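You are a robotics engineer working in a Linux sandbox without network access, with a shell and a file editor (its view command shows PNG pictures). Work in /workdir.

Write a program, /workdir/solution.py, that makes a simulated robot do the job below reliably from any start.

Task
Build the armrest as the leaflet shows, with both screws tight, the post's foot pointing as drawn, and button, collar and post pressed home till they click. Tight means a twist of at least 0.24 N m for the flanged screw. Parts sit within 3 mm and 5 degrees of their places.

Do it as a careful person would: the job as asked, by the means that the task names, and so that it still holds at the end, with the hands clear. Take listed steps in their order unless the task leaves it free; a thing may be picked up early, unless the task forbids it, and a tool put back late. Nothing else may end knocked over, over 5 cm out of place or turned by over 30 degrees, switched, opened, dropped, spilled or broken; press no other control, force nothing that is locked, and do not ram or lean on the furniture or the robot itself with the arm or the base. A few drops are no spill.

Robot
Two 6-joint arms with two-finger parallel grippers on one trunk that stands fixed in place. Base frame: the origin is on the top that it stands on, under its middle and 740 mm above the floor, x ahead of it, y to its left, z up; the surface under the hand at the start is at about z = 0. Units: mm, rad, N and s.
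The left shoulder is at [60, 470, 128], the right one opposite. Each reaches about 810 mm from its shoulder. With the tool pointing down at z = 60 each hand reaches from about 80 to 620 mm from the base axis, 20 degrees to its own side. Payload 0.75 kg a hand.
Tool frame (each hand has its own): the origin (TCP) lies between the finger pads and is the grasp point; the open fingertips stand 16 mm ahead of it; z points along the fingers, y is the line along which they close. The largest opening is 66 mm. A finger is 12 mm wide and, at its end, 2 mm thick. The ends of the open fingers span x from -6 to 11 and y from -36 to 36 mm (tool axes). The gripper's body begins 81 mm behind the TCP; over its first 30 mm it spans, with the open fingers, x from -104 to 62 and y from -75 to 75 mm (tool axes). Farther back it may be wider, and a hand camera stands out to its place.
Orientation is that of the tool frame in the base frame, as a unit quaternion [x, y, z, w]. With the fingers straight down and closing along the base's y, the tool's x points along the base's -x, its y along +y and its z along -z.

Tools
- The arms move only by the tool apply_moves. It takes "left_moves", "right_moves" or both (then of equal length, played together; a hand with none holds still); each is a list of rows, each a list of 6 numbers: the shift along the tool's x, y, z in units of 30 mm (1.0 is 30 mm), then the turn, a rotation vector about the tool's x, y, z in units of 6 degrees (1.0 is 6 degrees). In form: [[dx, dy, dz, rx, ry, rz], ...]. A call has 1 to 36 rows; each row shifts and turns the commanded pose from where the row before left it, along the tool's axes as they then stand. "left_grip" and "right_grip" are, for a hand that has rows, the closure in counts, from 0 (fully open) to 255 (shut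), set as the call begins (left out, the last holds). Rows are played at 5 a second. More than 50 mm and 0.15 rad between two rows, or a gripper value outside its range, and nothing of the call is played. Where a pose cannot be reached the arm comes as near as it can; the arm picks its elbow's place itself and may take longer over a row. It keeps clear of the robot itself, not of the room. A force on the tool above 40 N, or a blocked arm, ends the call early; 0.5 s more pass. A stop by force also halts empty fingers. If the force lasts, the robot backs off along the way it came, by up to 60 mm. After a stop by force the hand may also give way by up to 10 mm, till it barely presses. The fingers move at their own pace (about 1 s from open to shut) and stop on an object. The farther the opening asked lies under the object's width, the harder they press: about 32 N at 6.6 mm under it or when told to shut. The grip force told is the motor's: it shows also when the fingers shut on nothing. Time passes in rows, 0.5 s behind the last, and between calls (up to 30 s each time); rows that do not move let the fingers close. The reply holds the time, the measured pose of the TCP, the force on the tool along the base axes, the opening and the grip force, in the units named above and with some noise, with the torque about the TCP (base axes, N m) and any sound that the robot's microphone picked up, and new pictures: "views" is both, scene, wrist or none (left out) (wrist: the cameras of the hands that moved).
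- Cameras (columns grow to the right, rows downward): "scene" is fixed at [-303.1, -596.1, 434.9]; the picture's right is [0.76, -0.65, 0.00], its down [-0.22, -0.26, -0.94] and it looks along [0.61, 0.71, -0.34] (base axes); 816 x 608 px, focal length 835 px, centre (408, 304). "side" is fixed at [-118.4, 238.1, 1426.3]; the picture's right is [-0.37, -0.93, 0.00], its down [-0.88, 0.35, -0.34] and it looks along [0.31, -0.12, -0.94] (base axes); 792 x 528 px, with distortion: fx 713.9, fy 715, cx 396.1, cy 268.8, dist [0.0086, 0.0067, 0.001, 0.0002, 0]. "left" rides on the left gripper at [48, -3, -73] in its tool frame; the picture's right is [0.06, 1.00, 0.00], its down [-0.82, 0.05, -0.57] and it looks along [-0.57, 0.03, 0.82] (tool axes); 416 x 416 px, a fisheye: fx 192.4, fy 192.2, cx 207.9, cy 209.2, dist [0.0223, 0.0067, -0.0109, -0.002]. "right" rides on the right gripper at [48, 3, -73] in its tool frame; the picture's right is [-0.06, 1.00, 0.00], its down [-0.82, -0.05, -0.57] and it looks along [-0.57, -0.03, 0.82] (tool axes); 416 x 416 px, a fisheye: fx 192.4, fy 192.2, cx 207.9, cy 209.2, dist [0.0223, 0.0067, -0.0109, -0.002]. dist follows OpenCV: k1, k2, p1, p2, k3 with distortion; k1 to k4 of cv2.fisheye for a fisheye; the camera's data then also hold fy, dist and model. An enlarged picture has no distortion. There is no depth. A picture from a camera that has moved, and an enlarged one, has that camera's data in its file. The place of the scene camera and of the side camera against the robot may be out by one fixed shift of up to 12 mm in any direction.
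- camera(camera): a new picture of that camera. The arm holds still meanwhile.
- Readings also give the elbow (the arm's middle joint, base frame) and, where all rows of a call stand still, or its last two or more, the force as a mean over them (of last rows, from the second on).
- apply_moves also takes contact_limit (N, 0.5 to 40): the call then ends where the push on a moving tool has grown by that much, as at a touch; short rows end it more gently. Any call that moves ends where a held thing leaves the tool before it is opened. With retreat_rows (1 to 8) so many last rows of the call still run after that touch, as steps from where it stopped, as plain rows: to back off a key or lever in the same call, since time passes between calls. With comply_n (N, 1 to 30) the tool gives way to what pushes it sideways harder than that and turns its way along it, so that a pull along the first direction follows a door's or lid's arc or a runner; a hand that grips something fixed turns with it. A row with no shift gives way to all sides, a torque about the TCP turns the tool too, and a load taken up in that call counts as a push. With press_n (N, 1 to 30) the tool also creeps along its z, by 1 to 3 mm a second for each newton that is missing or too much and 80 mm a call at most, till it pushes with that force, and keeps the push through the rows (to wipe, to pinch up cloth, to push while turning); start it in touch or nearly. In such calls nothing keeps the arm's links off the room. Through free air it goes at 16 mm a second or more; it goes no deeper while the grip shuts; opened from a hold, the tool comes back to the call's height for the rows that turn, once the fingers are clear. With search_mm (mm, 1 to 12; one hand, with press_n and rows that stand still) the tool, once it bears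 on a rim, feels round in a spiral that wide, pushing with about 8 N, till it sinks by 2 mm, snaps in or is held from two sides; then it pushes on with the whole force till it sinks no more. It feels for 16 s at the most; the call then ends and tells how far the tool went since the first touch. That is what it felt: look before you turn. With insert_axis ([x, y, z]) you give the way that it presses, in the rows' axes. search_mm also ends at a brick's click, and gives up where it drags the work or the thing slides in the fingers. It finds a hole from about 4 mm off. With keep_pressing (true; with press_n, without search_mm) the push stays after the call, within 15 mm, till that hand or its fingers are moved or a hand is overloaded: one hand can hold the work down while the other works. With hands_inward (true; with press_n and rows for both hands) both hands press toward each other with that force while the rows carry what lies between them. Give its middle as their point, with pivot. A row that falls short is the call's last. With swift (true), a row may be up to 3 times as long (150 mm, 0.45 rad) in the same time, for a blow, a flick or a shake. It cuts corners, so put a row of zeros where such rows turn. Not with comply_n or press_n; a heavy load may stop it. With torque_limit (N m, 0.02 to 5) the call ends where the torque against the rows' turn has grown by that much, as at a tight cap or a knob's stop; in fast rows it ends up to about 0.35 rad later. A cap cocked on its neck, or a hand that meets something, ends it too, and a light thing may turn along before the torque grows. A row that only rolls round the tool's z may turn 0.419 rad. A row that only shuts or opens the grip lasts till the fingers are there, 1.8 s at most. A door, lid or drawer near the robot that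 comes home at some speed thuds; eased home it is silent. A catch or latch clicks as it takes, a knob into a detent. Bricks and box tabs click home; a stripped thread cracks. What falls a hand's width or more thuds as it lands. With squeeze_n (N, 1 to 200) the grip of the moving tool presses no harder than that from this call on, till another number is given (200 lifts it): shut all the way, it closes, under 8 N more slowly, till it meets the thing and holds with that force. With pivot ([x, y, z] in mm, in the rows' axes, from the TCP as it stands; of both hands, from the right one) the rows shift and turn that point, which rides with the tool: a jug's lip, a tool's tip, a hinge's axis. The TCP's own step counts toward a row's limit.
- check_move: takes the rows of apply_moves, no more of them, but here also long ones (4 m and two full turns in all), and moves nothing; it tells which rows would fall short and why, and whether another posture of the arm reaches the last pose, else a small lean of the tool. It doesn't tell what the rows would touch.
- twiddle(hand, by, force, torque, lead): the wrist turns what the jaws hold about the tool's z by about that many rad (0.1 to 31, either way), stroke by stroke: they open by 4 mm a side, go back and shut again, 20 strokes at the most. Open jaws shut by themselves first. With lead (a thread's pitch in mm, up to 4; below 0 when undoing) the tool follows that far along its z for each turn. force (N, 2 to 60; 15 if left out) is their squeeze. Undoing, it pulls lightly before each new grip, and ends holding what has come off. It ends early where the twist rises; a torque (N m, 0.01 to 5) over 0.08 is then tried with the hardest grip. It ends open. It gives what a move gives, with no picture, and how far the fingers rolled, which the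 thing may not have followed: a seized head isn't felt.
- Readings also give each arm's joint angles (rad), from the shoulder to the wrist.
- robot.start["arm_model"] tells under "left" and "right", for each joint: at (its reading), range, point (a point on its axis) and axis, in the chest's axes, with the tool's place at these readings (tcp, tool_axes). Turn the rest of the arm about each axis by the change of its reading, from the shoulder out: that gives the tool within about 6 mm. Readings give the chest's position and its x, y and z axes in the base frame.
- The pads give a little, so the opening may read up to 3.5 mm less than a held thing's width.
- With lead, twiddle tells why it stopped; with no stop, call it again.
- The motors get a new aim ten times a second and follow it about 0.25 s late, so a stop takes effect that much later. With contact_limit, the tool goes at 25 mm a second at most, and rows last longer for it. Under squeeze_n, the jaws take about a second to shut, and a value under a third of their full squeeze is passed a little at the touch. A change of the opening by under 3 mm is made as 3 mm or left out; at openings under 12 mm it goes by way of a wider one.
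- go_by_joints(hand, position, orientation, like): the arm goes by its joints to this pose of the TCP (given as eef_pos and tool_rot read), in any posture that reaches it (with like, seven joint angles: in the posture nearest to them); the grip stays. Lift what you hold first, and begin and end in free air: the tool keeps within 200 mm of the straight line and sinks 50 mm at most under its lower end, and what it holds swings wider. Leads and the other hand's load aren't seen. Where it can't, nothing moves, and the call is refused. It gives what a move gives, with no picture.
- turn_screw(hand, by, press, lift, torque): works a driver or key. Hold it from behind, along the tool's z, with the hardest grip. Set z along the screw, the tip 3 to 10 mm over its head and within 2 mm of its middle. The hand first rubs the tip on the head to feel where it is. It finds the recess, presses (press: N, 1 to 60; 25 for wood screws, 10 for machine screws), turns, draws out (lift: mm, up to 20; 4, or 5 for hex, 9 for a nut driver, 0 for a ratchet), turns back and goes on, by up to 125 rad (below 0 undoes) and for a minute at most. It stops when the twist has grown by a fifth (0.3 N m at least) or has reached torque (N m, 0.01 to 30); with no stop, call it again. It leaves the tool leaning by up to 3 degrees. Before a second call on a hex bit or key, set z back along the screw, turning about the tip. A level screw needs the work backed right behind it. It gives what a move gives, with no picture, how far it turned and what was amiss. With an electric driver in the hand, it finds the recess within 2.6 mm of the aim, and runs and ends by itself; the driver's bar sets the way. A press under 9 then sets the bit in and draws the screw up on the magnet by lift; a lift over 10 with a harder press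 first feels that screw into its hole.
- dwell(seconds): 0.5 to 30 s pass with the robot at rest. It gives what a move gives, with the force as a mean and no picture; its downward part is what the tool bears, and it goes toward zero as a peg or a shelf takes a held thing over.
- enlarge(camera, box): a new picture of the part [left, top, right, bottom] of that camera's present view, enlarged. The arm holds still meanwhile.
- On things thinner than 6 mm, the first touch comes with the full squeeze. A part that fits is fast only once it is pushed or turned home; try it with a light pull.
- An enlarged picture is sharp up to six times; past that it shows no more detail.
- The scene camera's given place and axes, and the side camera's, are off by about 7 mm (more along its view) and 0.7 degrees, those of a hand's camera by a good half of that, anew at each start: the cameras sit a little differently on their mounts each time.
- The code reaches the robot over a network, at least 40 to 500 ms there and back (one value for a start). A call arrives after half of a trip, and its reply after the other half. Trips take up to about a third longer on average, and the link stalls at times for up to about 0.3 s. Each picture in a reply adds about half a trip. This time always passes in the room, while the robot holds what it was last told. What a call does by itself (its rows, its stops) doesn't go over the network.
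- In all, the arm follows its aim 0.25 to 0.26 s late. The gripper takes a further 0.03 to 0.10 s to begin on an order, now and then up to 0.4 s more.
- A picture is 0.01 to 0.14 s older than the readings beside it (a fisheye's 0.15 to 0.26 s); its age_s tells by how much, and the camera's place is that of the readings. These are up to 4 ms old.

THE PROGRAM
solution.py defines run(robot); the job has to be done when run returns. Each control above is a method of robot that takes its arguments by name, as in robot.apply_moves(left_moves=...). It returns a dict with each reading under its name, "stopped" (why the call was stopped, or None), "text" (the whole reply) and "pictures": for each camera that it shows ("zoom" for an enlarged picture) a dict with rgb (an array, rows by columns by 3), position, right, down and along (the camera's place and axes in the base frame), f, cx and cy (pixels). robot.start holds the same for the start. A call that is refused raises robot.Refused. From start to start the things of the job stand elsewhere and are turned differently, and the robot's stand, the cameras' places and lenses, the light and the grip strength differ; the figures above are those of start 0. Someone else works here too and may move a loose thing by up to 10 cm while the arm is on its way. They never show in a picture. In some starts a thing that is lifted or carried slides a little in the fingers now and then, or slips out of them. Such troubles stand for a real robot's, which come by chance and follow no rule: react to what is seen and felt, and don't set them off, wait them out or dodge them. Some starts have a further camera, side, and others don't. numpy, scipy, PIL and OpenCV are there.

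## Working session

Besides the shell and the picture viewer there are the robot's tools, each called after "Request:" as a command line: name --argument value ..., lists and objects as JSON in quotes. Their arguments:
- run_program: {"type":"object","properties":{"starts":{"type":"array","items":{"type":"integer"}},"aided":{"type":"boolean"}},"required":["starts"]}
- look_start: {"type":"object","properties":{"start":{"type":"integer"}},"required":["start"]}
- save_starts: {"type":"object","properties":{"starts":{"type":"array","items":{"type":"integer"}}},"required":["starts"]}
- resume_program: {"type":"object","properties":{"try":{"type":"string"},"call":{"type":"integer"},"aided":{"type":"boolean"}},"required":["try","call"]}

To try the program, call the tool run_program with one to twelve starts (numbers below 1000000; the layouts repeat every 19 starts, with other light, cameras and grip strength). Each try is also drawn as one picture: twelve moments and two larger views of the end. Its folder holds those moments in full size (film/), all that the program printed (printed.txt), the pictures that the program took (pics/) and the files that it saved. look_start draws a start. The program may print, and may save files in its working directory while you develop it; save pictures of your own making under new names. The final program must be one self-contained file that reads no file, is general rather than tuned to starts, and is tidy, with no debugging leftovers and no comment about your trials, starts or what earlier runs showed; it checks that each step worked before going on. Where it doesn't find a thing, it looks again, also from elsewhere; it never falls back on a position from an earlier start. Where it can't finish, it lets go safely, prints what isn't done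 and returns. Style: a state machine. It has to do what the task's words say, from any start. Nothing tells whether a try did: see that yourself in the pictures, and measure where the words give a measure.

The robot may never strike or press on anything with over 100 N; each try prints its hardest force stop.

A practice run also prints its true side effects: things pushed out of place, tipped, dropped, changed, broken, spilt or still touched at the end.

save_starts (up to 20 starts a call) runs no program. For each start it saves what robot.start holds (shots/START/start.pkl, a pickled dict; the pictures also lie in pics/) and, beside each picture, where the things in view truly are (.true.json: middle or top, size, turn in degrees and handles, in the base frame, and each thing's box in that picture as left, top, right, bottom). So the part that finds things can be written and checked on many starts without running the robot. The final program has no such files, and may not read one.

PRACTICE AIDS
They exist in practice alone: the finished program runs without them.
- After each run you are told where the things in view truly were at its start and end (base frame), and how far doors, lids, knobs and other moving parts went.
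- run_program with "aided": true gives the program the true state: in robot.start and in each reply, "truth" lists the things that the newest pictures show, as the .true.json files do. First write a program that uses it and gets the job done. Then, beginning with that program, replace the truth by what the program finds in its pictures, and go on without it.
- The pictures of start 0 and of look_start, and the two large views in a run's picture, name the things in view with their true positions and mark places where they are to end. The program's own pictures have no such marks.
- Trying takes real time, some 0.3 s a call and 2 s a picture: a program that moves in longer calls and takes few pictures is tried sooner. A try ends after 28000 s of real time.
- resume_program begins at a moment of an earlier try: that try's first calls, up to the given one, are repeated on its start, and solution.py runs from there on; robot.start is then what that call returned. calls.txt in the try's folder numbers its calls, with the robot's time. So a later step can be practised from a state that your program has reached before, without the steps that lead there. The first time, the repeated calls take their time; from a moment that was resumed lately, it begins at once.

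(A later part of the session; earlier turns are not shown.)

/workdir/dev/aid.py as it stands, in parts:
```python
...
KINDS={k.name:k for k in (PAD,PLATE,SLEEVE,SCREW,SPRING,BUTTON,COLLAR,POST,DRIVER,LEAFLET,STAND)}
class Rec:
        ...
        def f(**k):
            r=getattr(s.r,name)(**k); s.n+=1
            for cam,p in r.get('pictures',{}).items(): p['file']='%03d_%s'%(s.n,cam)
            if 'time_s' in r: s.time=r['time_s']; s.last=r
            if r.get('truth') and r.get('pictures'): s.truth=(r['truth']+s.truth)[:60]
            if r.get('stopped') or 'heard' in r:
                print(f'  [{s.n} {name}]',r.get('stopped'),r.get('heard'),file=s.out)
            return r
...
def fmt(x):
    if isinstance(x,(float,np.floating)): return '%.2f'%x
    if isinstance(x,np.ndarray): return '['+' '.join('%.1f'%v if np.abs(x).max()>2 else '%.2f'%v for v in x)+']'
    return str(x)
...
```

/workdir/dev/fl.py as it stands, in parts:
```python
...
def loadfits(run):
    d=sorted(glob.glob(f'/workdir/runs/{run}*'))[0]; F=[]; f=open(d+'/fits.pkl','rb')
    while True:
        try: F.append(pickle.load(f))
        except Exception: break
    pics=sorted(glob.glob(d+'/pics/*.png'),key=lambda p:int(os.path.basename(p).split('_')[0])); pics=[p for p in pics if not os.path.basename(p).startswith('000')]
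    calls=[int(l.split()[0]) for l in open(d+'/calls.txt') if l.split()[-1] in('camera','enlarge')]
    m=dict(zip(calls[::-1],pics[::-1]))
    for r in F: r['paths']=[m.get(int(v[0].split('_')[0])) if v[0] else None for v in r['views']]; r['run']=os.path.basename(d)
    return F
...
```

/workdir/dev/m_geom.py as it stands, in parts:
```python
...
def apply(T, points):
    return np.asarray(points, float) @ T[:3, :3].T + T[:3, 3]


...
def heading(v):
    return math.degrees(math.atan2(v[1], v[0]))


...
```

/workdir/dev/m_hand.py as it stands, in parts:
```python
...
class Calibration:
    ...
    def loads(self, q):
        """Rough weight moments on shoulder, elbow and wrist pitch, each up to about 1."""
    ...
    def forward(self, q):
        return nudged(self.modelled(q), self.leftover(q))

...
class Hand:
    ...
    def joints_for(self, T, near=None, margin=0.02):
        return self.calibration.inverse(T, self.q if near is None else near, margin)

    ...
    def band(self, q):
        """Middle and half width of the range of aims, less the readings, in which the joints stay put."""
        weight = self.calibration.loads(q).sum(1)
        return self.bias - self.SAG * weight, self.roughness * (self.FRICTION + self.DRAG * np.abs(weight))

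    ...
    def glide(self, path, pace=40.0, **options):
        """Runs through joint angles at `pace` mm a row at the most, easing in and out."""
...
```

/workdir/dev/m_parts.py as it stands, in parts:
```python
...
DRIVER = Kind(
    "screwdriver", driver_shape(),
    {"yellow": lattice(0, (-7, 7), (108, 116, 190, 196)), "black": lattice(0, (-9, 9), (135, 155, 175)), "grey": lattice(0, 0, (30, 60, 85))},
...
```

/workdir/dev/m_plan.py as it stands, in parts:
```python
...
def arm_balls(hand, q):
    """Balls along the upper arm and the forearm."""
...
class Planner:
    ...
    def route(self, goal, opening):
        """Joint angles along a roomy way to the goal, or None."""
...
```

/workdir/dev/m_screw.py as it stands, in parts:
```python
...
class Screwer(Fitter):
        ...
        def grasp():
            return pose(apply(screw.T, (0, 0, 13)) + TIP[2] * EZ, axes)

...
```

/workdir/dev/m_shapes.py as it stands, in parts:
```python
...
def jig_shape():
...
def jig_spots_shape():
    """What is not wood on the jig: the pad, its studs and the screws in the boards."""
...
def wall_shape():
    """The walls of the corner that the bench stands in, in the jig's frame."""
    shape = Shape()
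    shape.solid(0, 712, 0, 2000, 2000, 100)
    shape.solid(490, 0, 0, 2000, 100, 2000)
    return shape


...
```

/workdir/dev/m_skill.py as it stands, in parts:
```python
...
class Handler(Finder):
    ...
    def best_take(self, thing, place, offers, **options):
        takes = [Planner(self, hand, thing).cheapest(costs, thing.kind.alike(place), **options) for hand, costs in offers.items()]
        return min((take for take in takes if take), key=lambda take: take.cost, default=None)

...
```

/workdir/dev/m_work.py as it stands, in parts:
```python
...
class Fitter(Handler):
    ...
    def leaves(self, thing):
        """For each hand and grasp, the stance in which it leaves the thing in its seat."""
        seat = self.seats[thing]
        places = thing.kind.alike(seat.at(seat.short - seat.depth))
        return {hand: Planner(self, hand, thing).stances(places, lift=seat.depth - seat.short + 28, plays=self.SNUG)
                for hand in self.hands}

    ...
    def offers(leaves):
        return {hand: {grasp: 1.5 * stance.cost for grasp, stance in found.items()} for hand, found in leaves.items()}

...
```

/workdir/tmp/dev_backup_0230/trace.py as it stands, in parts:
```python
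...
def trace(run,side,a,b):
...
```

```bash
cd /workdir; sed -n '/checkpoint 98/,+8p' runs/050_start13/log.txt | cut -c1-330; awk '$1>=98 && $1<=110' runs/050_start13/trace.txt | cut -c1-260; cat dev/m_kin.py
```

```text
checkpoint 98 SLEEVE real 275 cpu 40
105 146s refit r pad sh 0.86 n 102 sc 0.00 moved [-0.00 -0.21 0.04 0.03 0.00 0.00] p [394.9 -7.2 44.1] tilt 0 ERR [-0.1 -0.3 13.1] yaw -90 tilt 0 z 12.0 #20
105 146s pick l sleeve 31.20 20.00 2.48 45
  [107 apply_moves] stopped in row 6 (left hand): the arm was blocked (upper arm on something outside); the commanded pose is now the measured one None
107 TROUBLE SLEEVE m_hand.Stopped: the left hand was stopped: stopped in row 6 (left hand): the arm was blocked (upper arm on something outside); the commanded pose is now the measured one ['run', 'do_sleeve', 'mount', 'set_in', 'fetch', 'pick', 'travel', 'drive', 'glide', 'traced', 'send']
117 161s refit r pad sh 0.86 n 99 sc 0.00 moved [-0.02 -0.32 0.04 0.02 0.00 0.00] p [394.9 -7.5 44.2] tilt 0 ERR [-0.1 -0.6 13.2] yaw -90 tilt 0 z 12.0 #21
117 161s pick l sleeve 31.20 20.00 2.51 45
  [119 apply_moves] stopped in row 6 (left hand): the arm was blocked (upper arm on something outside); the commanded pose is now the measured one None
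119 TROUBLE SLEEVE m_hand.Stopped: the left hand was stopped: stopped in row 6 (left hand): the arm was blocked (upper arm on something outside); the commanded pose is now the measured one ['run', 'do_sleeve', 'mount', 'set_in', 'fetch', 'pick', 'travel', 'drive', 'glide', 'traced', 'send']
99 l 13 drive      da  536 -817  675  241  438 -741 |dq  526 -835  665  241  433 -747 |a-q   11  -26   -3   -2    8    2 |ld    6  -12  -10   -4    3    3 | [336.6 378.5 231.7] [4.7 -2.9 2.0] 0.00 56.2
100 r 13 drive      da  805  817 -706   11 -384 -153 |dq  807  807 -694    7 -378 -141 |a-q   -2   -4  -12    4   -8   -7 |ld   -3  -27   -2    2   -4   -1 | [374.3 -38.5 160.2] [-5.8 -7.0 -2.3] 0.01 66.0
101 r  1 look       da    0    0    0    0    0    0 |dq    0    1   -2   -0    0   -1 |a-q   -2   -5  -10    4   -9   -7 |ld   -3  -28   -2    2   -4   -1 | [374.6 -38.0 160.4] [-4.8 -6.2 -2.1] 0.00 66.0
106 r 13 drive      da -810 -815  705   -7  379  148 |dq -810 -800  693   -5  366  133 |a-q   -2  -21    2    2    5    9 |ld   -1  -12   -5    2   -1    2 | [297.0 -432.3 232.9] [4.4 0.7 2.5] 0.02 66.0
107 l  6 drive      da -258 -264  663   74 -666 -229 |dq -250 -284  655   73 -661 -227 |a-q    0    0    0    0    0    0 |ld    6   -7  -10   -4    3    3 | [276.9 346.0 118.2] [-2.3 1.9 -3.8] 0.03 45.2
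108 l  1 free       da    6   -7  -10   -4    3    3 |dq    0    0  -10   -0    7   -0 |a-q    6   -7   -0   -3   -4    4 |ld    6   -7  -10   -4    3    3 | [278.1 345.2 121.1] [-0.6 -0.5 -4.3] 0.00 45.2
109 r  1 free       da    1    7   -3   -2   -7   -1 |dq    0    3   -1    1    1    0 |a-q   -1  -15   -4    1   -2    2 |ld   -1  -12   -5    2   -1    2 | [296.8 -432.5 231.7] [-4.2 -0.6 -2.8] 0.02 66.0
from m_geom import *


# ---------------------------------------------------------------------------
# Kinematics of one arm: waist, shoulder, elbow, forearm roll, wrist pitch, wrist roll
# ---------------------------------------------------------------------------
def rot_y(a):
    c, s = math.cos(a), math.sin(a)
    return np.array([[c, 0, s], [0, 1, 0], [-s, 0, c]])


def rot_z(a):
    c, s = math.cos(a), math.sin(a)
    return np.array([[c, -s, 0], [s, c, 0], [0, 0, 1]])


def wrapped(a):
    return (a + math.pi) % (2 * math.pi) - math.pi


class Chain:
    """Joint angles are kept right-handed about the links, whichever way the motors count."""
    JOINTS = [0, 1, 3, 4, 5, 6]
    INWARD = 1.34       # how far the waist turns toward the trunk

    def __init__(self, model, chest):
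        points = np.array(model["point"])
        mirror = np.sign(model["axis"][0][2])
        self.signs = vec(mirror, 1, 1, mirror, 1, mirror)
        self.limits = np.sort(np.array(model["range"])[self.JOINTS] * self.signs[:, None], 1)
        self.shoulder = points[1] + chest
        self.limits[0, int(self.shoulder[1] < 0)] = -math.copysign(self.INWARD, self.shoulder[1])
        upper = points[3] - points[1]
        self.upper = np.linalg.norm(upper)
        self.fore = np.linalg.norm(points[5] - points[3])
        self.hand = np.linalg.norm(model["tcp"] - points[5])
        self.crank = math.atan2(math.hypot(upper[0], upper[1]), upper[2]) - model["at"][1]

    def allows(self, q, margin):
        margins = margin * vec(0.3, 1, 1, 1, 1, 1) if margin > 0 else margin
        return bool(np.all((q > self.limits[:, 0] + margins) & (q < self.limits[:, 1] - margins)))

    def strain(self, points):
        """How awkward it is to work at each of these points on the bench: 0 at a handy distance, infinite out of reach."""
        ahead, across = (points - self.shoulder).T[:2]
        far = np.hypot(ahead, across)
        strain = np.interp(far, (250, 330, 450, 590), (16, 0, 0, 21), np.inf, np.inf)
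        return np.where(np.abs(np.arctan2(across, ahead)) < self.INWARD - 0.06, strain, np.inf)

    def links(self, q):
        """Elbow, wrist, the axes of all joints and the tool's pose."""
        base = rot_z(q[0])
        elbow = self.shoulder + self.upper * (base @ rot_y(q[1] + self.crank))[:, 2]
        fore = base @ rot_y(q[1] + q[2])
        wrist = elbow + self.fore * fore[:, 2]
        rolled = fore @ rot_z(q[3])
        R = rolled @ rot_y(q[4]) @ rot_z(q[5])
        axes = np.array([EZ, base[:, 1], base[:, 1], fore[:, 2], rolled[:, 1], R[:, 2]])
        return elbow, wrist, axes, pose(wrist + self.hand * R[:, 2], R)

    def forward(self, q):
        return self.links(q)[3]

    def jacobian(self, q):
        elbow, wrist, axes, T = self.links(q)
        levers = T[:3, 3] - np.array([self.shoulder, self.shoulder, elbow, wrist, wrist, wrist])
        return np.c_[cross(axes, levers), axes].T

    def solutions(self, T, margin=0.0):
        """The elbow-up joint angles that give this pose."""
        d = T[:3, 3] - self.hand * T[:3, 2] - self.shoulder
        level, far = math.hypot(d[0], d[1]), np.linalg.norm(d)
        if not 120 < far < self.upper + self.fore - 0.5:
            return []
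        line = math.atan2(level, d[2])
        lift = math.acos((self.upper ** 2 + far ** 2 - self.fore ** 2) / (2 * self.upper * far))
        drop = math.acos((self.fore ** 2 + far ** 2 - self.upper ** 2) / (2 * self.fore * far))
        waist, shoulder = math.atan2(d[1], d[0]), line - lift - self.crank
        M = (rot_z(waist) @ rot_y(line + drop)).T @ T[:3, :3]
        pitch = math.acos(np.clip(M[2, 2], -1, 1))
        found = []
        for s in (1, -1):
            q = vec(waist, shoulder, line + drop - shoulder, math.atan2(s * M[1, 2], s * M[0, 2]),
                    s * pitch, math.atan2(s * M[2, 1], -s * M[2, 0]))
            if self.allows(q, margin):
                found.append(q)
        return found

    def inverse(self, T, near, margin=0.0):
        return min(self.solutions(T, margin), key=lambda q: np.abs(q - near).sum(), default=None)
```

View /workdir/runs/050_start13/film.png

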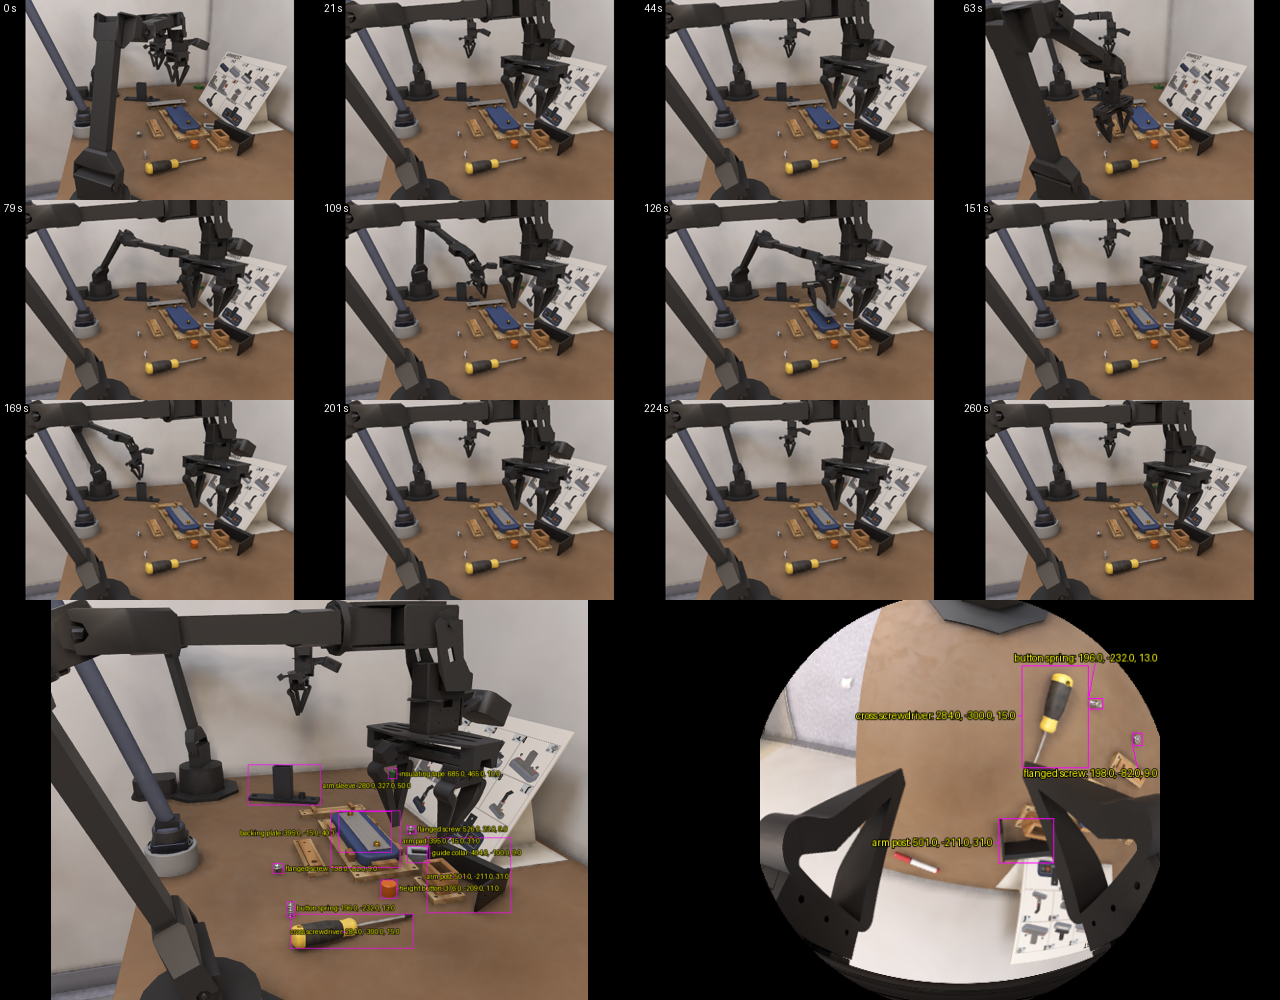

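```bash
cd /workdir/tmp; cat > t73.py <<'E'
import sys; sys.path.insert(0,'/workdir/dev')
from fl import *
class R: 
    Refused=Exception; start={}
for run,ck in (('050_start13',98),('050_start12',155)):
    c=pickle.load(open(f'/workdir/runs/{run}/ck_{ck}.pkl','rb')); h=c.hands[0]; q=h.q.copy()
    for l in open(f'/workdir/runs/{run}/trace.txt'):
        w=l.split(); n=int(w[0])
        if n>ck and w[1]=='l':
            dq=np.array(l.split('|dq')[1].split('|')[0].split(),float)/1e3; q=q+dq
            if len(w)>2 and w[3]=='drive':
                b=arm_balls(h,q); print(run,n,np.round(q,2).tolist(),'corner',fmt(b[5,:3]),'in jig',fmt(apply(inv(c.jig),b[5,:3])),'cal',np.round(h.calibration.x[:3],3).tolist(),fmt(h.calibration.x[9:12]),'jig',fmt(c.jig[:3,3]),'%.1f'%heading(c.jig[:3,0]))
        if n>ck+25: break
E
python t73.py
```

```text
050_start13 99 [-0.35, -0.19, 1.72, 0.01, 1.62, 0.02] corner [4.6 496.4 421.7] in jig [-388.7 504.5 421.7] cal [0.001, -0.002, -0.007] [-1.7 7.0 -0.8] jig [395.0 -6.9 -0.0] 0.2
050_start13 107 [-0.6, -0.47, 2.38, 0.08, 0.96, -0.21] corner [-55.4 554.1 393.9] in jig [-448.5 562.5 393.9] cal [0.001, -0.002, -0.007] [-1.7 7.0 -0.8] jig [395.0 -6.9 -0.0] 0.2
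050_start13 111 [-0.33, -0.19, 1.72, 0.01, 1.62, 0.02] corner [3.5 496.0 421.5] in jig [-389.8 504.2 421.5] cal [0.001, -0.002, -0.007] [-1.7 7.0 -0.8] jig [395.0 -6.9 -0.0] 0.2
050_start13 119 [-0.6, -0.47, 2.39, 0.09, 0.95, -0.22] corner [-55.1 554.5 393.9] in jig [-448.2 562.9 393.9] cal [0.001, -0.002, -0.007] [-1.7 7.0 -0.8] jig [395.0 -6.9 -0.0] 0.2
050_start13 123 [-0.34, -0.19, 1.72, 0.01, 1.62, 0.01] corner [4.5 496.2 421.7] in jig [-388.8 504.4 421.7] cal [0.001, -0.002, -0.007] [-1.7 7.0 -0.8] jig [395.0 -6.9 -0.0] 0.2
050_start12 156 [-0.33, -0.21, 1.73, 0.03, 1.62, -0.01] corner [4.2 490.9 422.2] in jig [-392.0 505.9 422.2] cal [0.006, 0.002, -0.002] [2.5 1.3 0.6] jig [397.1 -14.2 -0.0] 0.1
050_start12 164 [-0.6, -0.48, 2.33, 0.24, 1.11, -0.74] corner [-51.1 548.4 395.4] in jig [-447.2 563.5 395.4] cal [0.006, 0.002, -0.002] [2.5 1.3 0.6] jig [397.1 -14.2 -0.0] 0.1
050_start12 168 [-0.34, -0.22, 1.74, 0.03, 1.62, -0.01] corner [0.4 492.6 421.4] in jig [-395.8 507.6 421.4] cal [0.006, 0.002, -0.002] [2.5 1.3 0.6] jig [397.1 -14.2 -0.0] 0.1
050_start12 176 [-0.59, -0.49, 2.35, 0.24, 1.1, -0.72] corner [-54.0 548.8 394.0] in jig [-450.1 563.9 394.0] cal [0.006, 0.002, -0.002] [2.5 1.3 0.6] jig [397.1 -14.2 -0.0] 0.1
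050_start12 180 [-0.34, -0.21, 1.75, 0.03, 1.61, -0.0] corner [2.3 491.9 421.8] in jig [-393.8 506.8 421.8] cal [0.006, 0.002, -0.002] [2.5 1.3 0.6] jig [397.1 -14.2 -0.0] 0.1
```

```bash
cd /workdir; cat > tmp/lg.sh <<'E'
#!/bin/bash
# lg.sh RUN FROM TO : log lines of calls FROM..TO
awk -v a=$2 -v b=$3 '{n=$1; gsub(/\[/,"",n)} n+0>=a && n+0<=b' /workdir/runs/$1*/log.txt | grep -v " stroke " | sed -e 's/the commanded pose is now the measured one//; s/(the readings are from after the stop)//; s/ sc 0.00//; s/m_hand.//' | cut -c1-${4:-175}
E
cat > tmp/tr.sh <<'E'
#!/bin/bash
awk -v a=$2 -v b=$3 '$1>=a && $1<=b' /workdir/runs/$1*/trace.txt | awk -F'|' -v full=$4 '{ if(full) print substr($1,1,20),$2,$3,$5; else print substr($1,1,20),$5}' | tr -s ' '
E
chmod +x tmp/*.sh; tmp/lg.sh 050_start1/ 0 1 >/dev/null 2>&1; sed -i 's#/workdir/runs/$1\*/#/workdir/runs/$1/#' tmp/lg.sh tmp/tr.sh; tmp/lg.sh 050_start1 620 880
```

```text
621 1044s lowered r 0.25 [1.1 2.5 2.7] [-0.5 0.8 -9.7]
626 1048s confirm r spring sh 0.79 n 54 moved [-0.61 -0.06 0.22 -0.15 0.71 -0.01] p [389.8 -25.5 64.2] tilt 1 ERR [-1.08 -0.69 0.25] yaw -71 tilt 0 z 51.0 #78
626 1048s gleam  2.89
626 1048s refit r spring sh 0.82 n 54 moved [-0.47 0.08 0.00 -0.00 0.00 -0.00] p [389.9 -25.4 64.0] tilt 0 ERR [-0.95 -0.55 0.03] yaw -71 tilt 0 z 51.0 #79
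626 1048s state  BUTTON
626 1048s pick r button 27 19.54 2.19 41
630 1054s inspect r button sh 0.94 n 203 sc 1.80 moved [-1.43 -1.40 -0.37 0.38 -0.85 -0.01] p [294.4 100.0 10.8] tilt 1 ERR [0.48 -0.25 -0.16] yaw 76 tilt 0 z 0.0 #80
634 1060s at grasp r [0.25 -0.65 -0.42] [-3.7 -10.9 -0.8]
636 1062s closed r 25.80 30.20 27
637 1064s leave r 19.91 0.73 35
642 1070s refit r sleeve sh 0.71 n 425 moved [-0.25 0.94 -0.12 -0.02 0.00 0.03] p [390.0 28.5 91.8] tilt 0 ERR [0.11 1.35 -0.16] yaw -90 tilt 0 z 42.0 #81
642 1070s hold r button sh 0.96 n 115 moved [0.10 -0.24 -0.01 -0.38 0.12 -0.00] p [392.6 -24.6 102.9] tilt 1 ERR [-0.27 0.20 0.85] yaw 136 tilt 1 z 91.0 #82
645 1075s refit r sleeve sh 0.91 n 74 moved [0.47 -0.06 -0.01 0.00 -0.04 -0.01] p [390.5 28.5 91.8] tilt 0 ERR [0.57 1.28 -0.17] yaw -90 tilt 0 z 42.0 #83
645 1075s hold r button sh 0.96 n 113 moved [-0.03 0.06 -0.08 -0.07 -0.11 -0.01] p [389.2 -23.8 83.0] tilt 1 ERR [0.28 0.03 0.99] yaw 136 tilt 1 z 71.0 #84
651 1081s lowered r 6.82 [-8.1 -7.5 6.5] [0.36 -0.26 0.12]
  [652 apply_moves] None snap
652 1084s rubbed r -0.29 [-0.7 -0.7 5.3] [0.3 -0.4 -7.0]
658 1090s confirm r button sh 0.95 n 205 moved [-0.30 -1.14 0.64 -0.22 -0.27 -0.00] p [390.4 -25.7 70.9] tilt 0 ERR [-0.53 0.11 0.85] yaw 136 tilt 0 z 59.0 #85
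658 1090s refit r button sh 0.93 n 197 moved [-0.40 -0.70 0.10 -0.07 -0.04 -0.00] p [390.2 -25.3 70.3] tilt 0 ERR [-0.64 0.55 0.32] yaw 136 tilt 0 z 59.0 #86
658 1090s state  COLLAR
658 1090s pick r collar 38.40 25.66 7.58 48
662 1099s inspect r collar sh 0.91 n 138 sc 1.70 moved [-0.0 3.7 1.4 -1.7 3.1 -1.4] p [482.5 -11.1 20.7] tilt 6 ERR [-0.4 0.8 7.7] yaw 98 tilt 10 z 0.0 #87
666 1106s at grasp r [-0.63 0.45 -0.57] [-1.70 -1.70 1.20]
668 1108s closed r 37.80 30.00 38.40
669 1109s leave r 29.91 2.04 46
  [670 apply_moves] stopped in row 3 (right hand): the force on the tool passed its limit at 40 N ;  None
670 TROUBLE COLLAR Stopped: the right hand was stopped: stopped in row 3 (right hand): the force on the tool passed its limit at 40 N ;  ['run', 'do_collar', 'mount', 'set_in'
679 1121s hold r collar sh 0.42 n 128 moved [-1.0 2.5 -0.8 4.8 -1.0 -1.9] p [482.4 -9.6 74.5] tilt 5 ERR [-1.5 2.2 7.5] yaw 98 tilt 6 z 55.0 #88
681 1126s put r collar [0.8 -2.1 -0.5] [-10.7 -8.9 -4.9]
696 1151s examine l [462.0 77.2 10.0] 1.73 col2:1.10 col3:0.47 ERR [-14.6 76.5 7.8] yaw 98 tilt 4 z 0.0 #89
700 1156s examine l [462.0 77.2 10.0] 1.73 col2:0.72 col3:0.33 ERR [-14.6 76.5 7.8] yaw 98 tilt 4 z 0.0 #90
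704 1162s examine l [462.0 77.2 10.0] 1.73 col2:1.03 col2:1.02 col0:1.01 col3:0.77 ERR [-14.2 76.4 8.4] yaw 98 tilt 4 z 0.0 #91
709 1176s examine r [497.4 -20.4 10.0] 3.00 col0:1.87 col1:1.37 col3:1.36 col2:1.29 ERR [0.09 0.43 -0.25] yaw 98 tilt 4 z 0.0 #92
709 1176s pick l post 20 27.60 1.38 34
714 1186s inspect l post sh 0.84 n 584 sc 1.37 moved [-3.7 2.2 -2.4 1.2 2.9 1.9] p [510.8 14.1 36.1] tilt 99 ERR [-0.09 0.92 0.05] yaw 90 tilt 99 z 0.0 #93
716 1191s at grasp l [0.39 -0.56 -0.45] [-7.6 5.4 0.6]
718 1193s closed l 19.70 29.30 20
723 1202s hold l post sh 0.95 n 576 moved [0.14 0.17 0.11 0.28 0.09 0.15] p [483.9 388.1 50.3] tilt 88 ERR [-1.15 -0.03 1.29] yaw 30 tilt 88 z 22.0 #94
728 1209s put l post [1.06 1.07 0.69] [-2.3 0.3 6.6]
747 1233s large  post sh 0.87 n 1102 sc 1.64 moved  p [486.1 390.8 22.0] tilt 89 ERR [-0.95 -0.34 -0.01] yaw 30 tilt 88 z -4.0 #95
751 1239s examine r [478.3 -19.5 10.0] 3.00 col0:1.82 col3:0.88 col1:0.76 col2:0.63 ERR [0.04 0.61 -0.95] yaw 98 tilt 0 z 0.0 #96
751 1239s pick r collar 38.40 29.84 22.87 48
755 1245s inspect r collar sh 0.96 n 402 sc 1.74 moved [0.24 -0.33 0.93 -0.07 0.05 0.03] p [483.2 -22.6 9.0] tilt 0 ERR [0.28 0.28 -0.03] yaw 98 tilt 0 z 0.0 #97
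759 1251s at grasp r [-0.23 0.75 -0.42] [-1.80 -2.00 0.90]
761 1254s closed r 37.40 30.00 38.40
762 1256s leave r 29.91 8.32 46
767 1260s refit r sleeve sh 0.80 n 468 moved [-0.29 -0.14 -0.02 -0.01 -0.10 0.26] p [390.2 28.3 91.8] tilt 0 ERR [-0.72 1.14 -0.19] yaw -90 tilt 0 z 42.0 #98
767 1260s hold r collar sh 0.84 n 296 moved [0.02 -0.52 -0.13 0.44 0.16 -0.01] p [390.1 28.0 179.3] tilt 1 ERR [-0.84 0.77 -0.66] yaw 90 tilt 1 z 171.0 #99
770 1264s refit r sleeve sh 0.59 n 75 moved [0.22 -1.35 -0.00 -0.00 -0.02 -0.33] p [390.4 27.0 91.8] tilt 0 ERR [-0.50 -0.21 -0.19] yaw -90 tilt 0 z 42.0 #100
770 1264s hold r collar sh 0.87 n 310 moved [0.04 0.09 0.01 -0.04 -0.15 -0.12] p [390.1 28.3 156.2] tilt 1 ERR [-0.85 1.12 0.18] yaw 90 tilt 0 z 148.0 #101
778 1273s lowered r 7.57 [-0.3 -1.9 7.6] [2.6 0.7 -0.4]
779 1276s rubbed r 6.92 [-2.8 -4.1 6.2] [3.4 2.0 -1.1]
779 1276s felt r 0.68 [-2.8 -4.1 6.2]
782 1278s refit r sleeve sh 0.80 n 98 moved [-0.26 0.27 -0.00 -0.01 0.01 0.61] p [390.1 27.3 91.8] tilt 0 ERR [-0.77 -0.93 -0.19] yaw -90 tilt 0 z 42.0 #102
782 1278s hold r collar sh 0.86 n 306 moved [0.02 0.44 -0.31 -0.09 0.22 0.09] p [392.6 27.4 157.1] tilt 0 ERR [-0.28 1.18 0.13] yaw 91 tilt 1 z 148.0 #103
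792 1288s lowered r -0.49 [1.7 0.7 2.6] [0.2 0.5 -8.5]
793 1289s slid r 2.50 [-1.8 -2.6 -0.3]
794 1290s pushed r 10 [390.4 27.8 131.0] [0.5 0.9 5.1] 37.40
795 1291s pushed r 14 [390.4 27.8 130.4] [2.3 3.1 11.3] 37.40
796 1292s pushed r 18 [390.5 27.8 130.2] [1.4 2.1 12.3] 37.40
797 1293s pushed r 22 [390.4 27.9 130.0] [2.1 2.8 15.2] 37.40
  [798 apply_moves] None snap
798 1294s pushed r 26 [390.7 27.9 129.9] [-2.1 0.1 17.0] 37.40
804 1299s confirm r collar sh 0.93 n 392 moved [-0.25 1.29 -0.59 -0.48 -0.03 -0.19] p [389.7 28.6 138.2] tilt 1 ERR [-1.18 1.44 -0.78] yaw 91 tilt 0 z 130.0 #104
804 1299s refit r collar sh 0.86 n 359 moved [-0.21 1.06 -0.23 -0.05 0.00 0.01] p [389.8 28.4 138.6] tilt 0 ERR [-1.14 1.21 -0.43] yaw 91 tilt 0 z 130.0 #105
804 1299s state  POST
804 1299s pick l post 20 6.50 0.07 34
809 1308s inspect l post sh 0.96 n 670 sc 1.59 moved [-0.38 -0.02 -0.23 -0.37 0.40 -0.16] p [485.7 390.8 21.9] tilt 88 ERR [-1.33 -0.37 -0.11] yaw 30 tilt 88 z -4.0 #106
811 1312s at grasp l [-0.76 0.26 -0.20] [1.5 -0.6 3.0]
813 1314s closed l 19.70 29.30 20
818 1322s hold l post sh 0.98 n 622 moved [0.03 0.39 -0.41 0.58 0.26 -0.15] p [214.9 167.8 52.2] tilt 89 ERR [-0.11 -0.49 0.17] yaw 116 tilt 89 z 26.0 #107
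822 1327s put l post [-1.06 -0.36 0.14] [1.40 0.30 0.50]
832 1342s large  post sh 0.88 n 665 sc 1.59 moved  p [214.8 164.5 19.6] tilt 88 ERR [0.8 -1.8 -2.4] yaw 90 tilt 88 z -4.0 #108
832 1342s pick r post 20 15.50 15.01 34
837 1354s inspect r post sh 0.97 n 677 sc 1.66 moved [-0.3 1.0 -2.3 0.1 -0.2 -0.4] p [214.5 165.5 19.9] tilt 89 ERR [0.5 -0.8 -2.1] yaw 90 tilt 88 z -4.0 #109
841 1361s at grasp r [0.70 0.52 -0.45] [-4.8 -12.7 -0.1]
843 1363s closed r 19.70 30.40 20
844 1364s leave r 72.85 8.49 28
  [845 apply_moves] stopped in row 5 (right hand): the arm was blocked;  None
845 TROUBLE POST Stopped: the right hand was stopped: stopped in row 5 (right hand): the arm was blocked;  ['run', 'do_post', 'mount', 'set_in', 'travel', 'drive', 'glide', 't
853 1373s hold r post sh 0.99 n 603 moved [-0.08 -0.25 -0.12 -0.02 0.07 -0.07] p [213.8 161.9 35.6] tilt 87 ERR [-0.16 -0.35 -1.38] yaw 90 tilt 87 z 9.0 #110
854 1376s put r post [0.11 0.47 0.39] [8.3 23.1 -4.6]
865 1392s large  post sh 0.86 n 648 sc 1.56 moved  p [215.3 165.4 20.1] tilt 88 ERR [0.34 -0.87 -1.91] yaw 89 tilt 88 z -4.0 #111
865 1392s pick r post 20 15.50 15.00 34
870 1404s inspect r post sh 0.98 n 681 sc 1.72 moved [-0.3 0.9 -2.2 -0.0 -0.3 -0.4] p [215.0 166.3 19.9] tilt 88 ERR [0.0 0.0 -2.1] yaw 89 tilt 88 z -4.0 #112
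875 1411s at grasp r [-0.07 -0.78 0.38] [-4.9 -13.3 -0.5]
877 1413s closed r 19.70 30.50 20
878 1415s leave r 72.85 8.49 28
  [879 apply_moves] stopped in row 5 (right hand): the force on the tool passed its limit at 40 N ;  None
879 TROUBLE POST Stopped: the right hand was stopped: stopped in row 5 (right hand): the force on the tool passed its limit at 40 N ;  ['run', 'do_post', 'mount', 'set_in', 't
```

View /workdir/runs/050_start1/film.png

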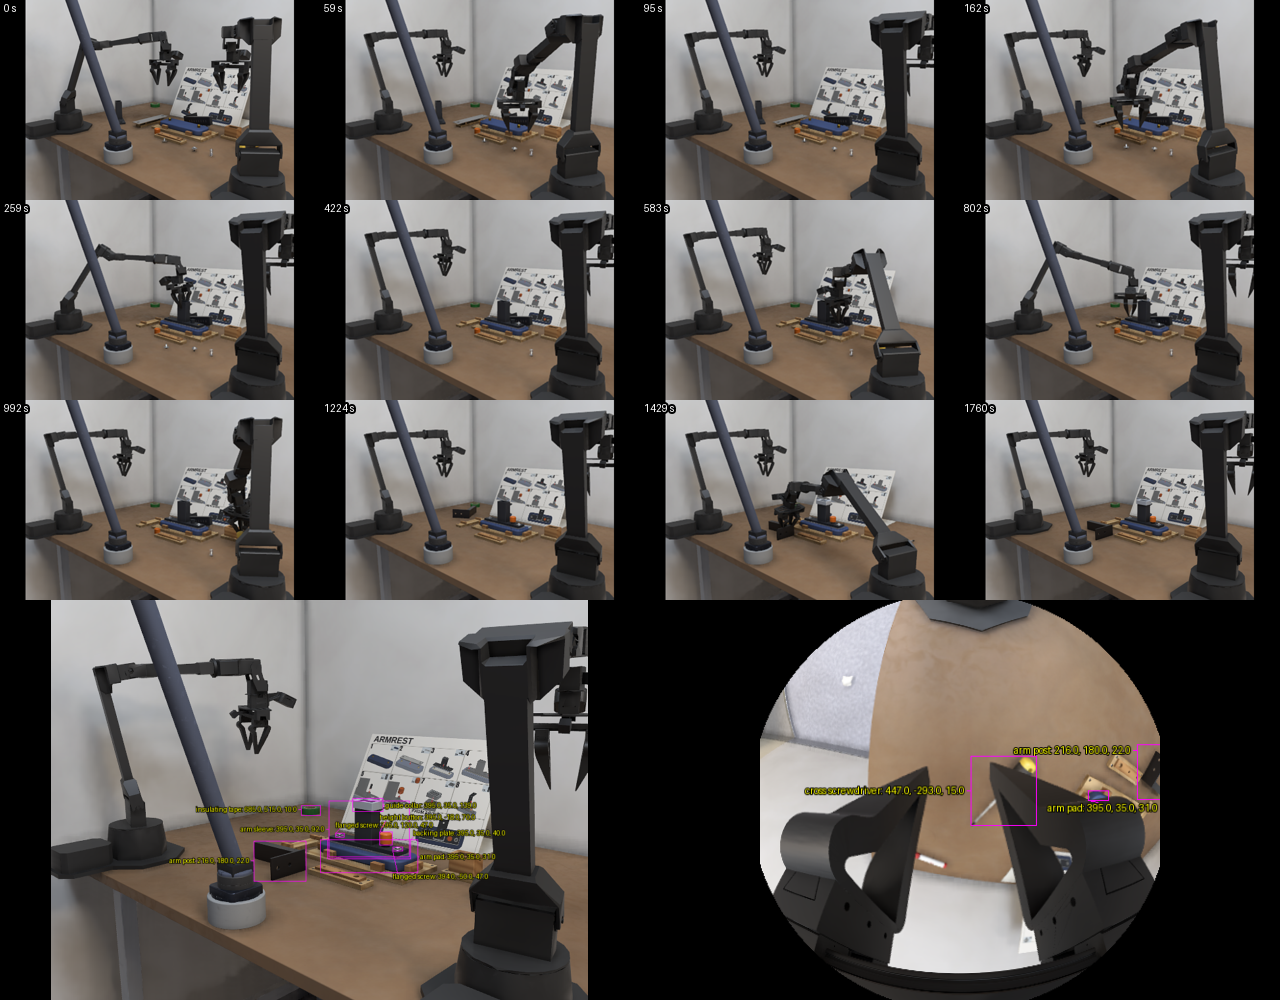

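```bash
cd /workdir; tmp/tr.sh 050_start1 837 848 1 | cut -c1-200; tmp/tr.sh 050_start1 876 881 1 | cut -c1-200; cat > tmp/t74.py <<'E'
import sys; sys.path.insert(0,'/workdir/dev')
from fl import *
run,side,ck,a,b=sys.argv[1],sys.argv[2],*map(int,sys.argv[3:6])
c=pickle.load(open(f'/workdir/runs/{run}/ck_{ck}.pkl','rb')); h=c.hands[side=='r']; q=h.q.copy()
for l in open(f'/workdir/runs/{run}/trace.txt'):
    w=l.split(); n=int(w[0])
    if n>ck and w[1]==side:
        q=q+np.array(l.split('|dq')[1].split('|')[0].replace('-',' -').split(),float)/1e3
        if a<=n<=b: print(n,w[3],np.round(q,2).tolist(),fmt(h.calibration.forward(q)[:3,3]),fmt(h.calibration.forward(q)[:3,2]))
print(h.chain.limits.round(2).tolist())
E
python tmp/t74.py 050_start1 r 804 840 846; grep -n "^845 \|^844 " runs/050_start1/calls.txt | cut -c1-300
```

```text
838 r 5 move dq -0 57 -17 -2 -35 -5 a-q 1 -9 -11 -5 -6 0 [250.4 118.6 28.1] [-4.8 -12.6 -0.6] 0.00 34.2
839 r 5 move dq -0 34 -16 -3 -21 0 a-q 4 -8 -13 -4 -6 7 [252.9 122.3 12.9] [-3.6 -12.0 -0.3] 0.02 34.2
840 r 1 settle dq 2 4 -7 0 0 -0 a-q 4 -13 -6 -4 -9 9 [252.0 123.8 12.8] [-5.1 -12.6 -0.3] 0.02 34.2
841 r 1 settle dq 1 1 -2 1 -1 8 a-q 4 -14 -4 6 -9 2 [251.5 124.4 12.9] [-4.8 -12.7 -0.1] -0.01 34.2
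842 r 1 pick dq -0 3 -5 4 0 0 a-q 4 -16 1 2 -9 2 [251.0 125.4 13.0] [-2.9 -10.0 1.3] 0.05 19.7
843 r 1 pick dq 0 0 0 0 0 0 a-q 4 -16 1 2 -9 2 [251.0 125.4 13.0] [-0.8 -4.1 3.6] 0.01 19.7
844 r 6 move dq 2 -0 -72 -4 89 9 a-q 2 -64 -15 0 -2 4 [250.0 241.3 36.7] [-0.9 -3.4 -7.7] 0.01 19.7
845 r 30 drive dq -13 -2 21 28 58 74 a-q 0 0 0 0 0 0 [255.4 225.0 21.3] [-4.3 -12.8 -5.2] -0.06 19.7
846 l 1 free dq -0 -0 0 2 -0 3 a-q -6 -15 -8 -4 1 -14 [337.2 383.8 234.3] [-2.1 0.2 -2.0] 0.00 65.7
847 r 1 free dq 4 0 -1 -4 -5 -2 a-q -3 -38 -8 6 -1 3 [253.6 226.8 22.1] [2.4 4.7 -5.1] 0.02 19.7
848 r 6 retreat dq 2 -2 -72 -9 66 5 a-q -3 -12 -34 7 19 10 [253.7 227.7 45.0] [-1.4 -4.8 -6.2] -0.04 19.7
876 r 1 pick dq 1 0 6 -5 -10 2 a-q -0 -11 -15 4 6 -2 [251.6 124.3 12.2] [1.2 1.5 4.4] 0.06 19.7
877 r 1 pick dq -0 -1 1 1 -1 0 a-q 0 -10 -16 3 6 -3 [251.6 124.2 12.2] [3.1 6.6 6.3] 0.10 19.7
878 r 6 move dq 1 1 -105 -4 105 7 a-q -0 -57 14 0 -20 2 [252.4 244.9 48.1] [-3.9 -8.7 -6.6] -0.04 19.7
879 r 30 drive dq -13 -0 55 24 39 56 a-q 0 0 0 0 0 0 [255.7 225.3 18.7] [-3.1 -7.4 -4.6] -0.02 19.7
880 l 1 free dq 0 3 -5 0 0 0 a-q -5 -27 -7 -2 -2 -15 [340.0 379.6 235.2] [-4.3 1.1 -3.6] -0.02 65.7
881 r 1 free dq 1 0 -0 -3 -12 -1 a-q -2 -31 9 4 -5 1 [256.7 228.0 20.3] [-0.4 1.0 -5.0] -0.02 19.7
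840 settle [1.22, 0.99, 0.68, 0.12, 1.23, -0.37] [247.3 125.7 22.8] [0.00 0.27 -0.96]
841 settle [1.22, 0.99, 0.68, 0.12, 1.23, -0.36] [246.7 126.4 22.9] [0.00 0.27 -0.96]
842 pick [1.22, 1.0, 0.67, 0.12, 1.23, -0.36] [246.2 127.4 22.8] [-0.00 0.27 -0.96]
843 pick [1.22, 1.0, 0.67, 0.12, 1.23, -0.36] [246.2 127.4 22.8] [-0.00 0.27 -0.96]
844 move [1.23, 1.0, 0.6, 0.12, 1.32, -0.35] [244.5 125.6 43.5] [-0.01 0.26 -0.97]
845 drive [1.21, 0.99, 0.62, 0.15, 1.38, -0.28] [241.7 110.5 36.0] [-0.06 0.19 -0.98]
[[-3.05, 1.34], [-1.82, 1.22], [0.03, 3.11], [-3.05, 3.05], [-1.83, 2.2], [-3.05, 3.05]]
844:844 1364.5 s apply_moves
845:845 1366.6 s apply_moves
```

```bash
cd /workdir; cat > tmp/t75.py <<'E'
import sys; sys.path.insert(0,'/workdir/dev')
from fl import *
def load(run,ck):
    c=pickle.load(open(f'/workdir/runs/{run}/ck_{ck}.pkl','rb'))
    c.jig_shape,c.wall_shape,c.jig_spots=jig_shape(),wall_shape(),jig_spots_shape()
    for t in c.things: t.kind=KINDS[t.kind.name]
    return c
if __name__=='__main__':
    c=load('050_start1',804); F=loadfits('050_start1/')
    r=[r for r in F if r['n']==837][-1]; c.post.T=r['fit'][0]
    h=c.hands[1]; c.hands[0].q=c.hands[0].joints_for(c.PARKED['left'],Planner.POSTURE)
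    L=c.leaves(c.post); take=c.best_take(c.post,c.post.T,c.offers(L)); print(take.q.round(2).tolist(),take.cost)
    h.q=np.array([1.23, 1.0, 0.6, 0.12, 1.32, -0.35]); h.held=c.post; h.hold=inv(take.grasp.tool); h.aim=h.q+(0,-.064,-.015,0,0,0)
    path=Planner(c,h).route(L[h][take.grasp].lifted,20)
    def send(aims,**k):
        for a in aims[:12]: print((a-h.q).round(3).tolist(),fmt(h.calibration.forward(a)[:3,3]))
    h.send=send; h.glide(path,28); print([b.round(3).tolist() for b in h.band(h.q)])
E
sed -i "s#sorted(glob.glob(f'/workdir/runs/{run}\*'))\[0\]#(f'/workdir/runs/{run}' if os.path.isdir(f'/workdir/runs/{run}') else sorted(glob.glob(f'/workdir/runs/{run}*'))[0]).rstrip('/')#" dev/fl.py; python tmp/t75.py; grep -h "^ *[0-9]* . *[0-9]* drive" runs/050_start*/trace.txt | wc -l; grep -h -A1 "stopped" runs/050_start1/log.txt | grep apply_moves | cut -c1-140
```

```text
[1.22, 0.97, 0.69, 0.11, 1.23, -0.36] 14.9541347540859
[-0.001, -0.084, 0.01, 0.003, 0.022, 0.003] [242.1 124.8 89.8]
[-0.002, -0.13, 0.02, 0.002, 0.059, 0.006] [240.3 117.7 112.8]
[-0.018, -0.16, 0.04, 0.038, 0.048, 0.074] [242.4 116.0 125.7]
[-0.038, -0.183, 0.064, 0.082, 0.029, 0.164] [246.8 114.8 133.8]
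[-0.059, -0.206, 0.088, 0.125, 0.009, 0.254] [251.3 113.4 142.3]
[-0.079, -0.229, 0.112, 0.169, -0.011, 0.343] [255.8 111.9 151.0]
[-0.1, -0.252, 0.136, 0.212, -0.031, 0.432] [260.5 110.2 159.9]
[-0.12, -0.274, 0.16, 0.255, -0.05, 0.521] [265.3 108.3 169.1]
[-0.14, -0.297, 0.183, 0.298, -0.07, 0.61] [270.2 106.2 178.6]
[-0.16, -0.319, 0.207, 0.341, -0.09, 0.698] [275.3 103.8 188.2]
[-0.181, -0.341, 0.23, 0.384, -0.109, 0.786] [280.4 101.2 198.0]
[-0.201, -0.364, 0.253, 0.426, -0.128, 0.874] [285.8 98.4 207.9]
[[0.001, -0.033, -0.002, 0.005, -0.002, -0.001], [0.003, 0.024, 0.006, 0.002, 0.003, 0.002]]
1024
  [670 apply_moves] stopped in row 3 (right hand): the force on the tool passed its limit at 40 N (the readings are from after the stop); th
  [845 apply_moves] stopped in row 5 (right hand): the arm was blocked; the commanded pose is now the measured one None
  [879 apply_moves] stopped in row 5 (right hand): the force on the tool passed its limit at 40 N (the readings are from after the stop); th
  [914 apply_moves] stopped in row 4 (right hand): the force on the tool passed its limit at 40 N (the readings are from after the stop); th
  [955 apply_moves] stopped in row 5 (right hand): the force on the tool passed its limit at 40 N (the readings are from after the stop); th
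  [990 apply_moves] stopped in row 7 (right hand): the arm was blocked; the commanded pose is now the measured one None
  [1023 apply_moves] stopped in row 10 (right hand): the arm was blocked; the commanded pose is now the measured one None
  [1056 apply_moves] stopped in row 6 (right hand): the arm was blocked; the commanded pose is now the measured one None
  [1093 apply_moves] stopped in row 9 (right hand): the arm was blocked; the commanded pose is now the measured one None
```

```bash
cd /workdir; cat > tmp/t76.py <<'E'
import sys; sys.path.insert(0,'/workdir/dev')
from fl import *
rows=[]
for d in sorted(glob.glob('/workdir/runs/050_*')+glob.glob('/workdir/runs/049_*')):
    cks=sorted(int(f.split('_')[-1][:-4]) for f in glob.glob(d+'/ck_*.pkl')); c=None; q={}
    held={'l':None,'r':None}; ev={}
    for l in open(d+'/log.txt'):
        w=l.split()
        if len(w)>4 and w[2]=='pick': ev[int(w[0])]=(w[3],w[4])
    last={'l':'','r':''}
    for l in open(d+'/trace.txt'):
        w=l.split(); n=int(w[0]); s=w[1]
        for k in [k for k in ev if k<n]: a=ev.pop(k); last[a[0]]=a[1]
        while cks and cks[0]<n:
            c=pickle.load(open(d+f'/ck_{cks.pop(0)}.pkl','rb')); q={h.side[0]:h.q.copy() for h in c.hands}
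        if c is None: continue
        g=lambda k:np.array(l.split(k)[1].split('|')[0].replace('-',' -').split(),float)/1e3
        try: dq,aq=g('|dq'),g('|a-q')
        except Exception: continue
        h=c.hands[s=='r']; wt=h.calibration.loads(q[s])[1,0]; op=float(w[-1])
        rows.append((wt,q[s][1],dq[1],aq[1],d[-11:],n,w[3],last[s] if 0<op<60 and w[3] in('drive','move') else '',op)); q[s]=q[s]+dq
print('lifted'); 
for r in sorted([r for r in rows if r[2]<-0.02],reverse=True)[:14]: print('%.3f %.2f %.3f %.3f'%r[:4],*r[4:])
print('lifted loaded'); 
for r in sorted([r for r in rows if r[2]<-0.02 and r[7] in('post','sleeve','screwdriver','plate') and r[8]<{'post':21,'sleeve':32,'screwdriver':34,'plate':48}[r[7]]],reverse=True)[:14]: print('%.3f %.2f %.3f %.3f'%r[:4],*r[4:])
print('stuck')
for r in sorted([r for r in rows if r[2]>-0.005 and r[3]<-0.06],key=lambda r:r[3])[:14]: print('%.3f %.2f %.3f %.3f'%r[:4],*r[4:])
E
python tmp/t76.py
```

```text
lifted
0.897 0.93 -0.267 -0.008 /050_start9 643 tighten  31.7
0.896 0.96 -0.046 -0.026 /050_start9 667 rise  31.7
0.895 0.93 -0.260 0.006 /050_start9 661 tighten  31.7
0.894 1.03 -0.087 -0.079 /050_start1 931 back_off  33.6
0.892 0.94 -0.268 0.003 /050_start9 716 tighten  32.4
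0.892 0.94 -0.045 -0.058 /050_start9 650 tighten  31.7
0.887 0.97 -0.117 -0.038 /050_start3 631 tighten  31.9
0.887 0.92 -0.024 -0.047 /050_start9 668 rise  31.7
0.887 1.07 -0.029 -0.050 /050_start3 736 move collar 37.2
0.886 0.95 -0.050 -0.057 /050_start1 965 release  33.6
0.885 0.99 -0.027 -0.084 /050_start1 888 move post 19.7
0.884 1.04 -0.414 -0.053 /050_start3 738 drive collar 37.2
0.884 0.95 -0.029 -0.061 050_start15 752 rise  26.4
0.883 0.98 -0.043 -0.057 /050_start1 855 release  33.6
lifted loaded
0.885 0.99 -0.027 -0.084 /050_start1 888 move post 19.7
0.866 0.89 -1.019 0.001 050_start15 760 drive screwdriver 25.2
0.865 0.86 -0.875 -0.007 /050_start9 676 drive screwdriver 31.9
0.861 0.87 -0.747 -0.004 /050_start1 585 drive screwdriver 31.1
0.857 0.96 -0.043 0.000 050_start16 72 drive post 19.7
0.854 0.92 -0.839 -0.010 050_start16 464 drive screwdriver 29.6
0.851 0.84 -1.010 0.001 /050_start3 649 drive screwdriver 31.9
0.849 0.83 -0.854 -0.003 /050_start9 726 drive screwdriver 32.2
0.842 0.91 -0.475 -0.002 /050_start3 801 drive post 19.6
0.836 0.77 -0.900 0.003 050_start15 854 drive screwdriver 30.0
0.831 0.80 -0.655 0.006 /049_start0 541 drive screwdriver 29.8
0.825 0.77 -0.936 0.003 /050_start6 717 drive screwdriver 31.4
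0.823 0.75 -1.008 -0.005 /050_start7 554 drive screwdriver 32.8
0.822 0.76 -0.935 0.004 /050_start6 913 drive screwdriver 31.4
stuck
0.257 -0.37 0.014 -0.126 050_start13 193 free  66.0
0.864 0.81 -0.001 -0.122 /050_start1 1061 drive post 19.7
0.868 0.81 -0.000 -0.122 /050_start1 1062 look  19.7
0.866 0.81 -0.002 -0.121 /050_start1 1031 move post 19.7
0.855 0.80 -0.004 -0.120 /050_start1 1097 drive post 19.7
0.866 0.79 -0.000 -0.119 /050_start1 1098 look  19.7
0.866 0.79 -0.002 -0.118 /050_start1 1101 move post 19.7
0.879 0.99 0.001 -0.115 /050_start1 919 drive post 19.7
0.886 0.99 -0.001 -0.113 /050_start1 920 look  19.7
0.860 0.81 -0.004 -0.113 /050_start1 1027 drive post 19.7
0.877 0.90 -0.001 -0.112 050_start15 829 rise  31.5
0.866 0.81 -0.002 -0.111 /050_start1 1028 look  19.7
0.256 -0.37 0.005 -0.107 050_start13 181 free  66.0
0.254 -0.37 0.000 -0.105 050_start12 250 free  65.9
```

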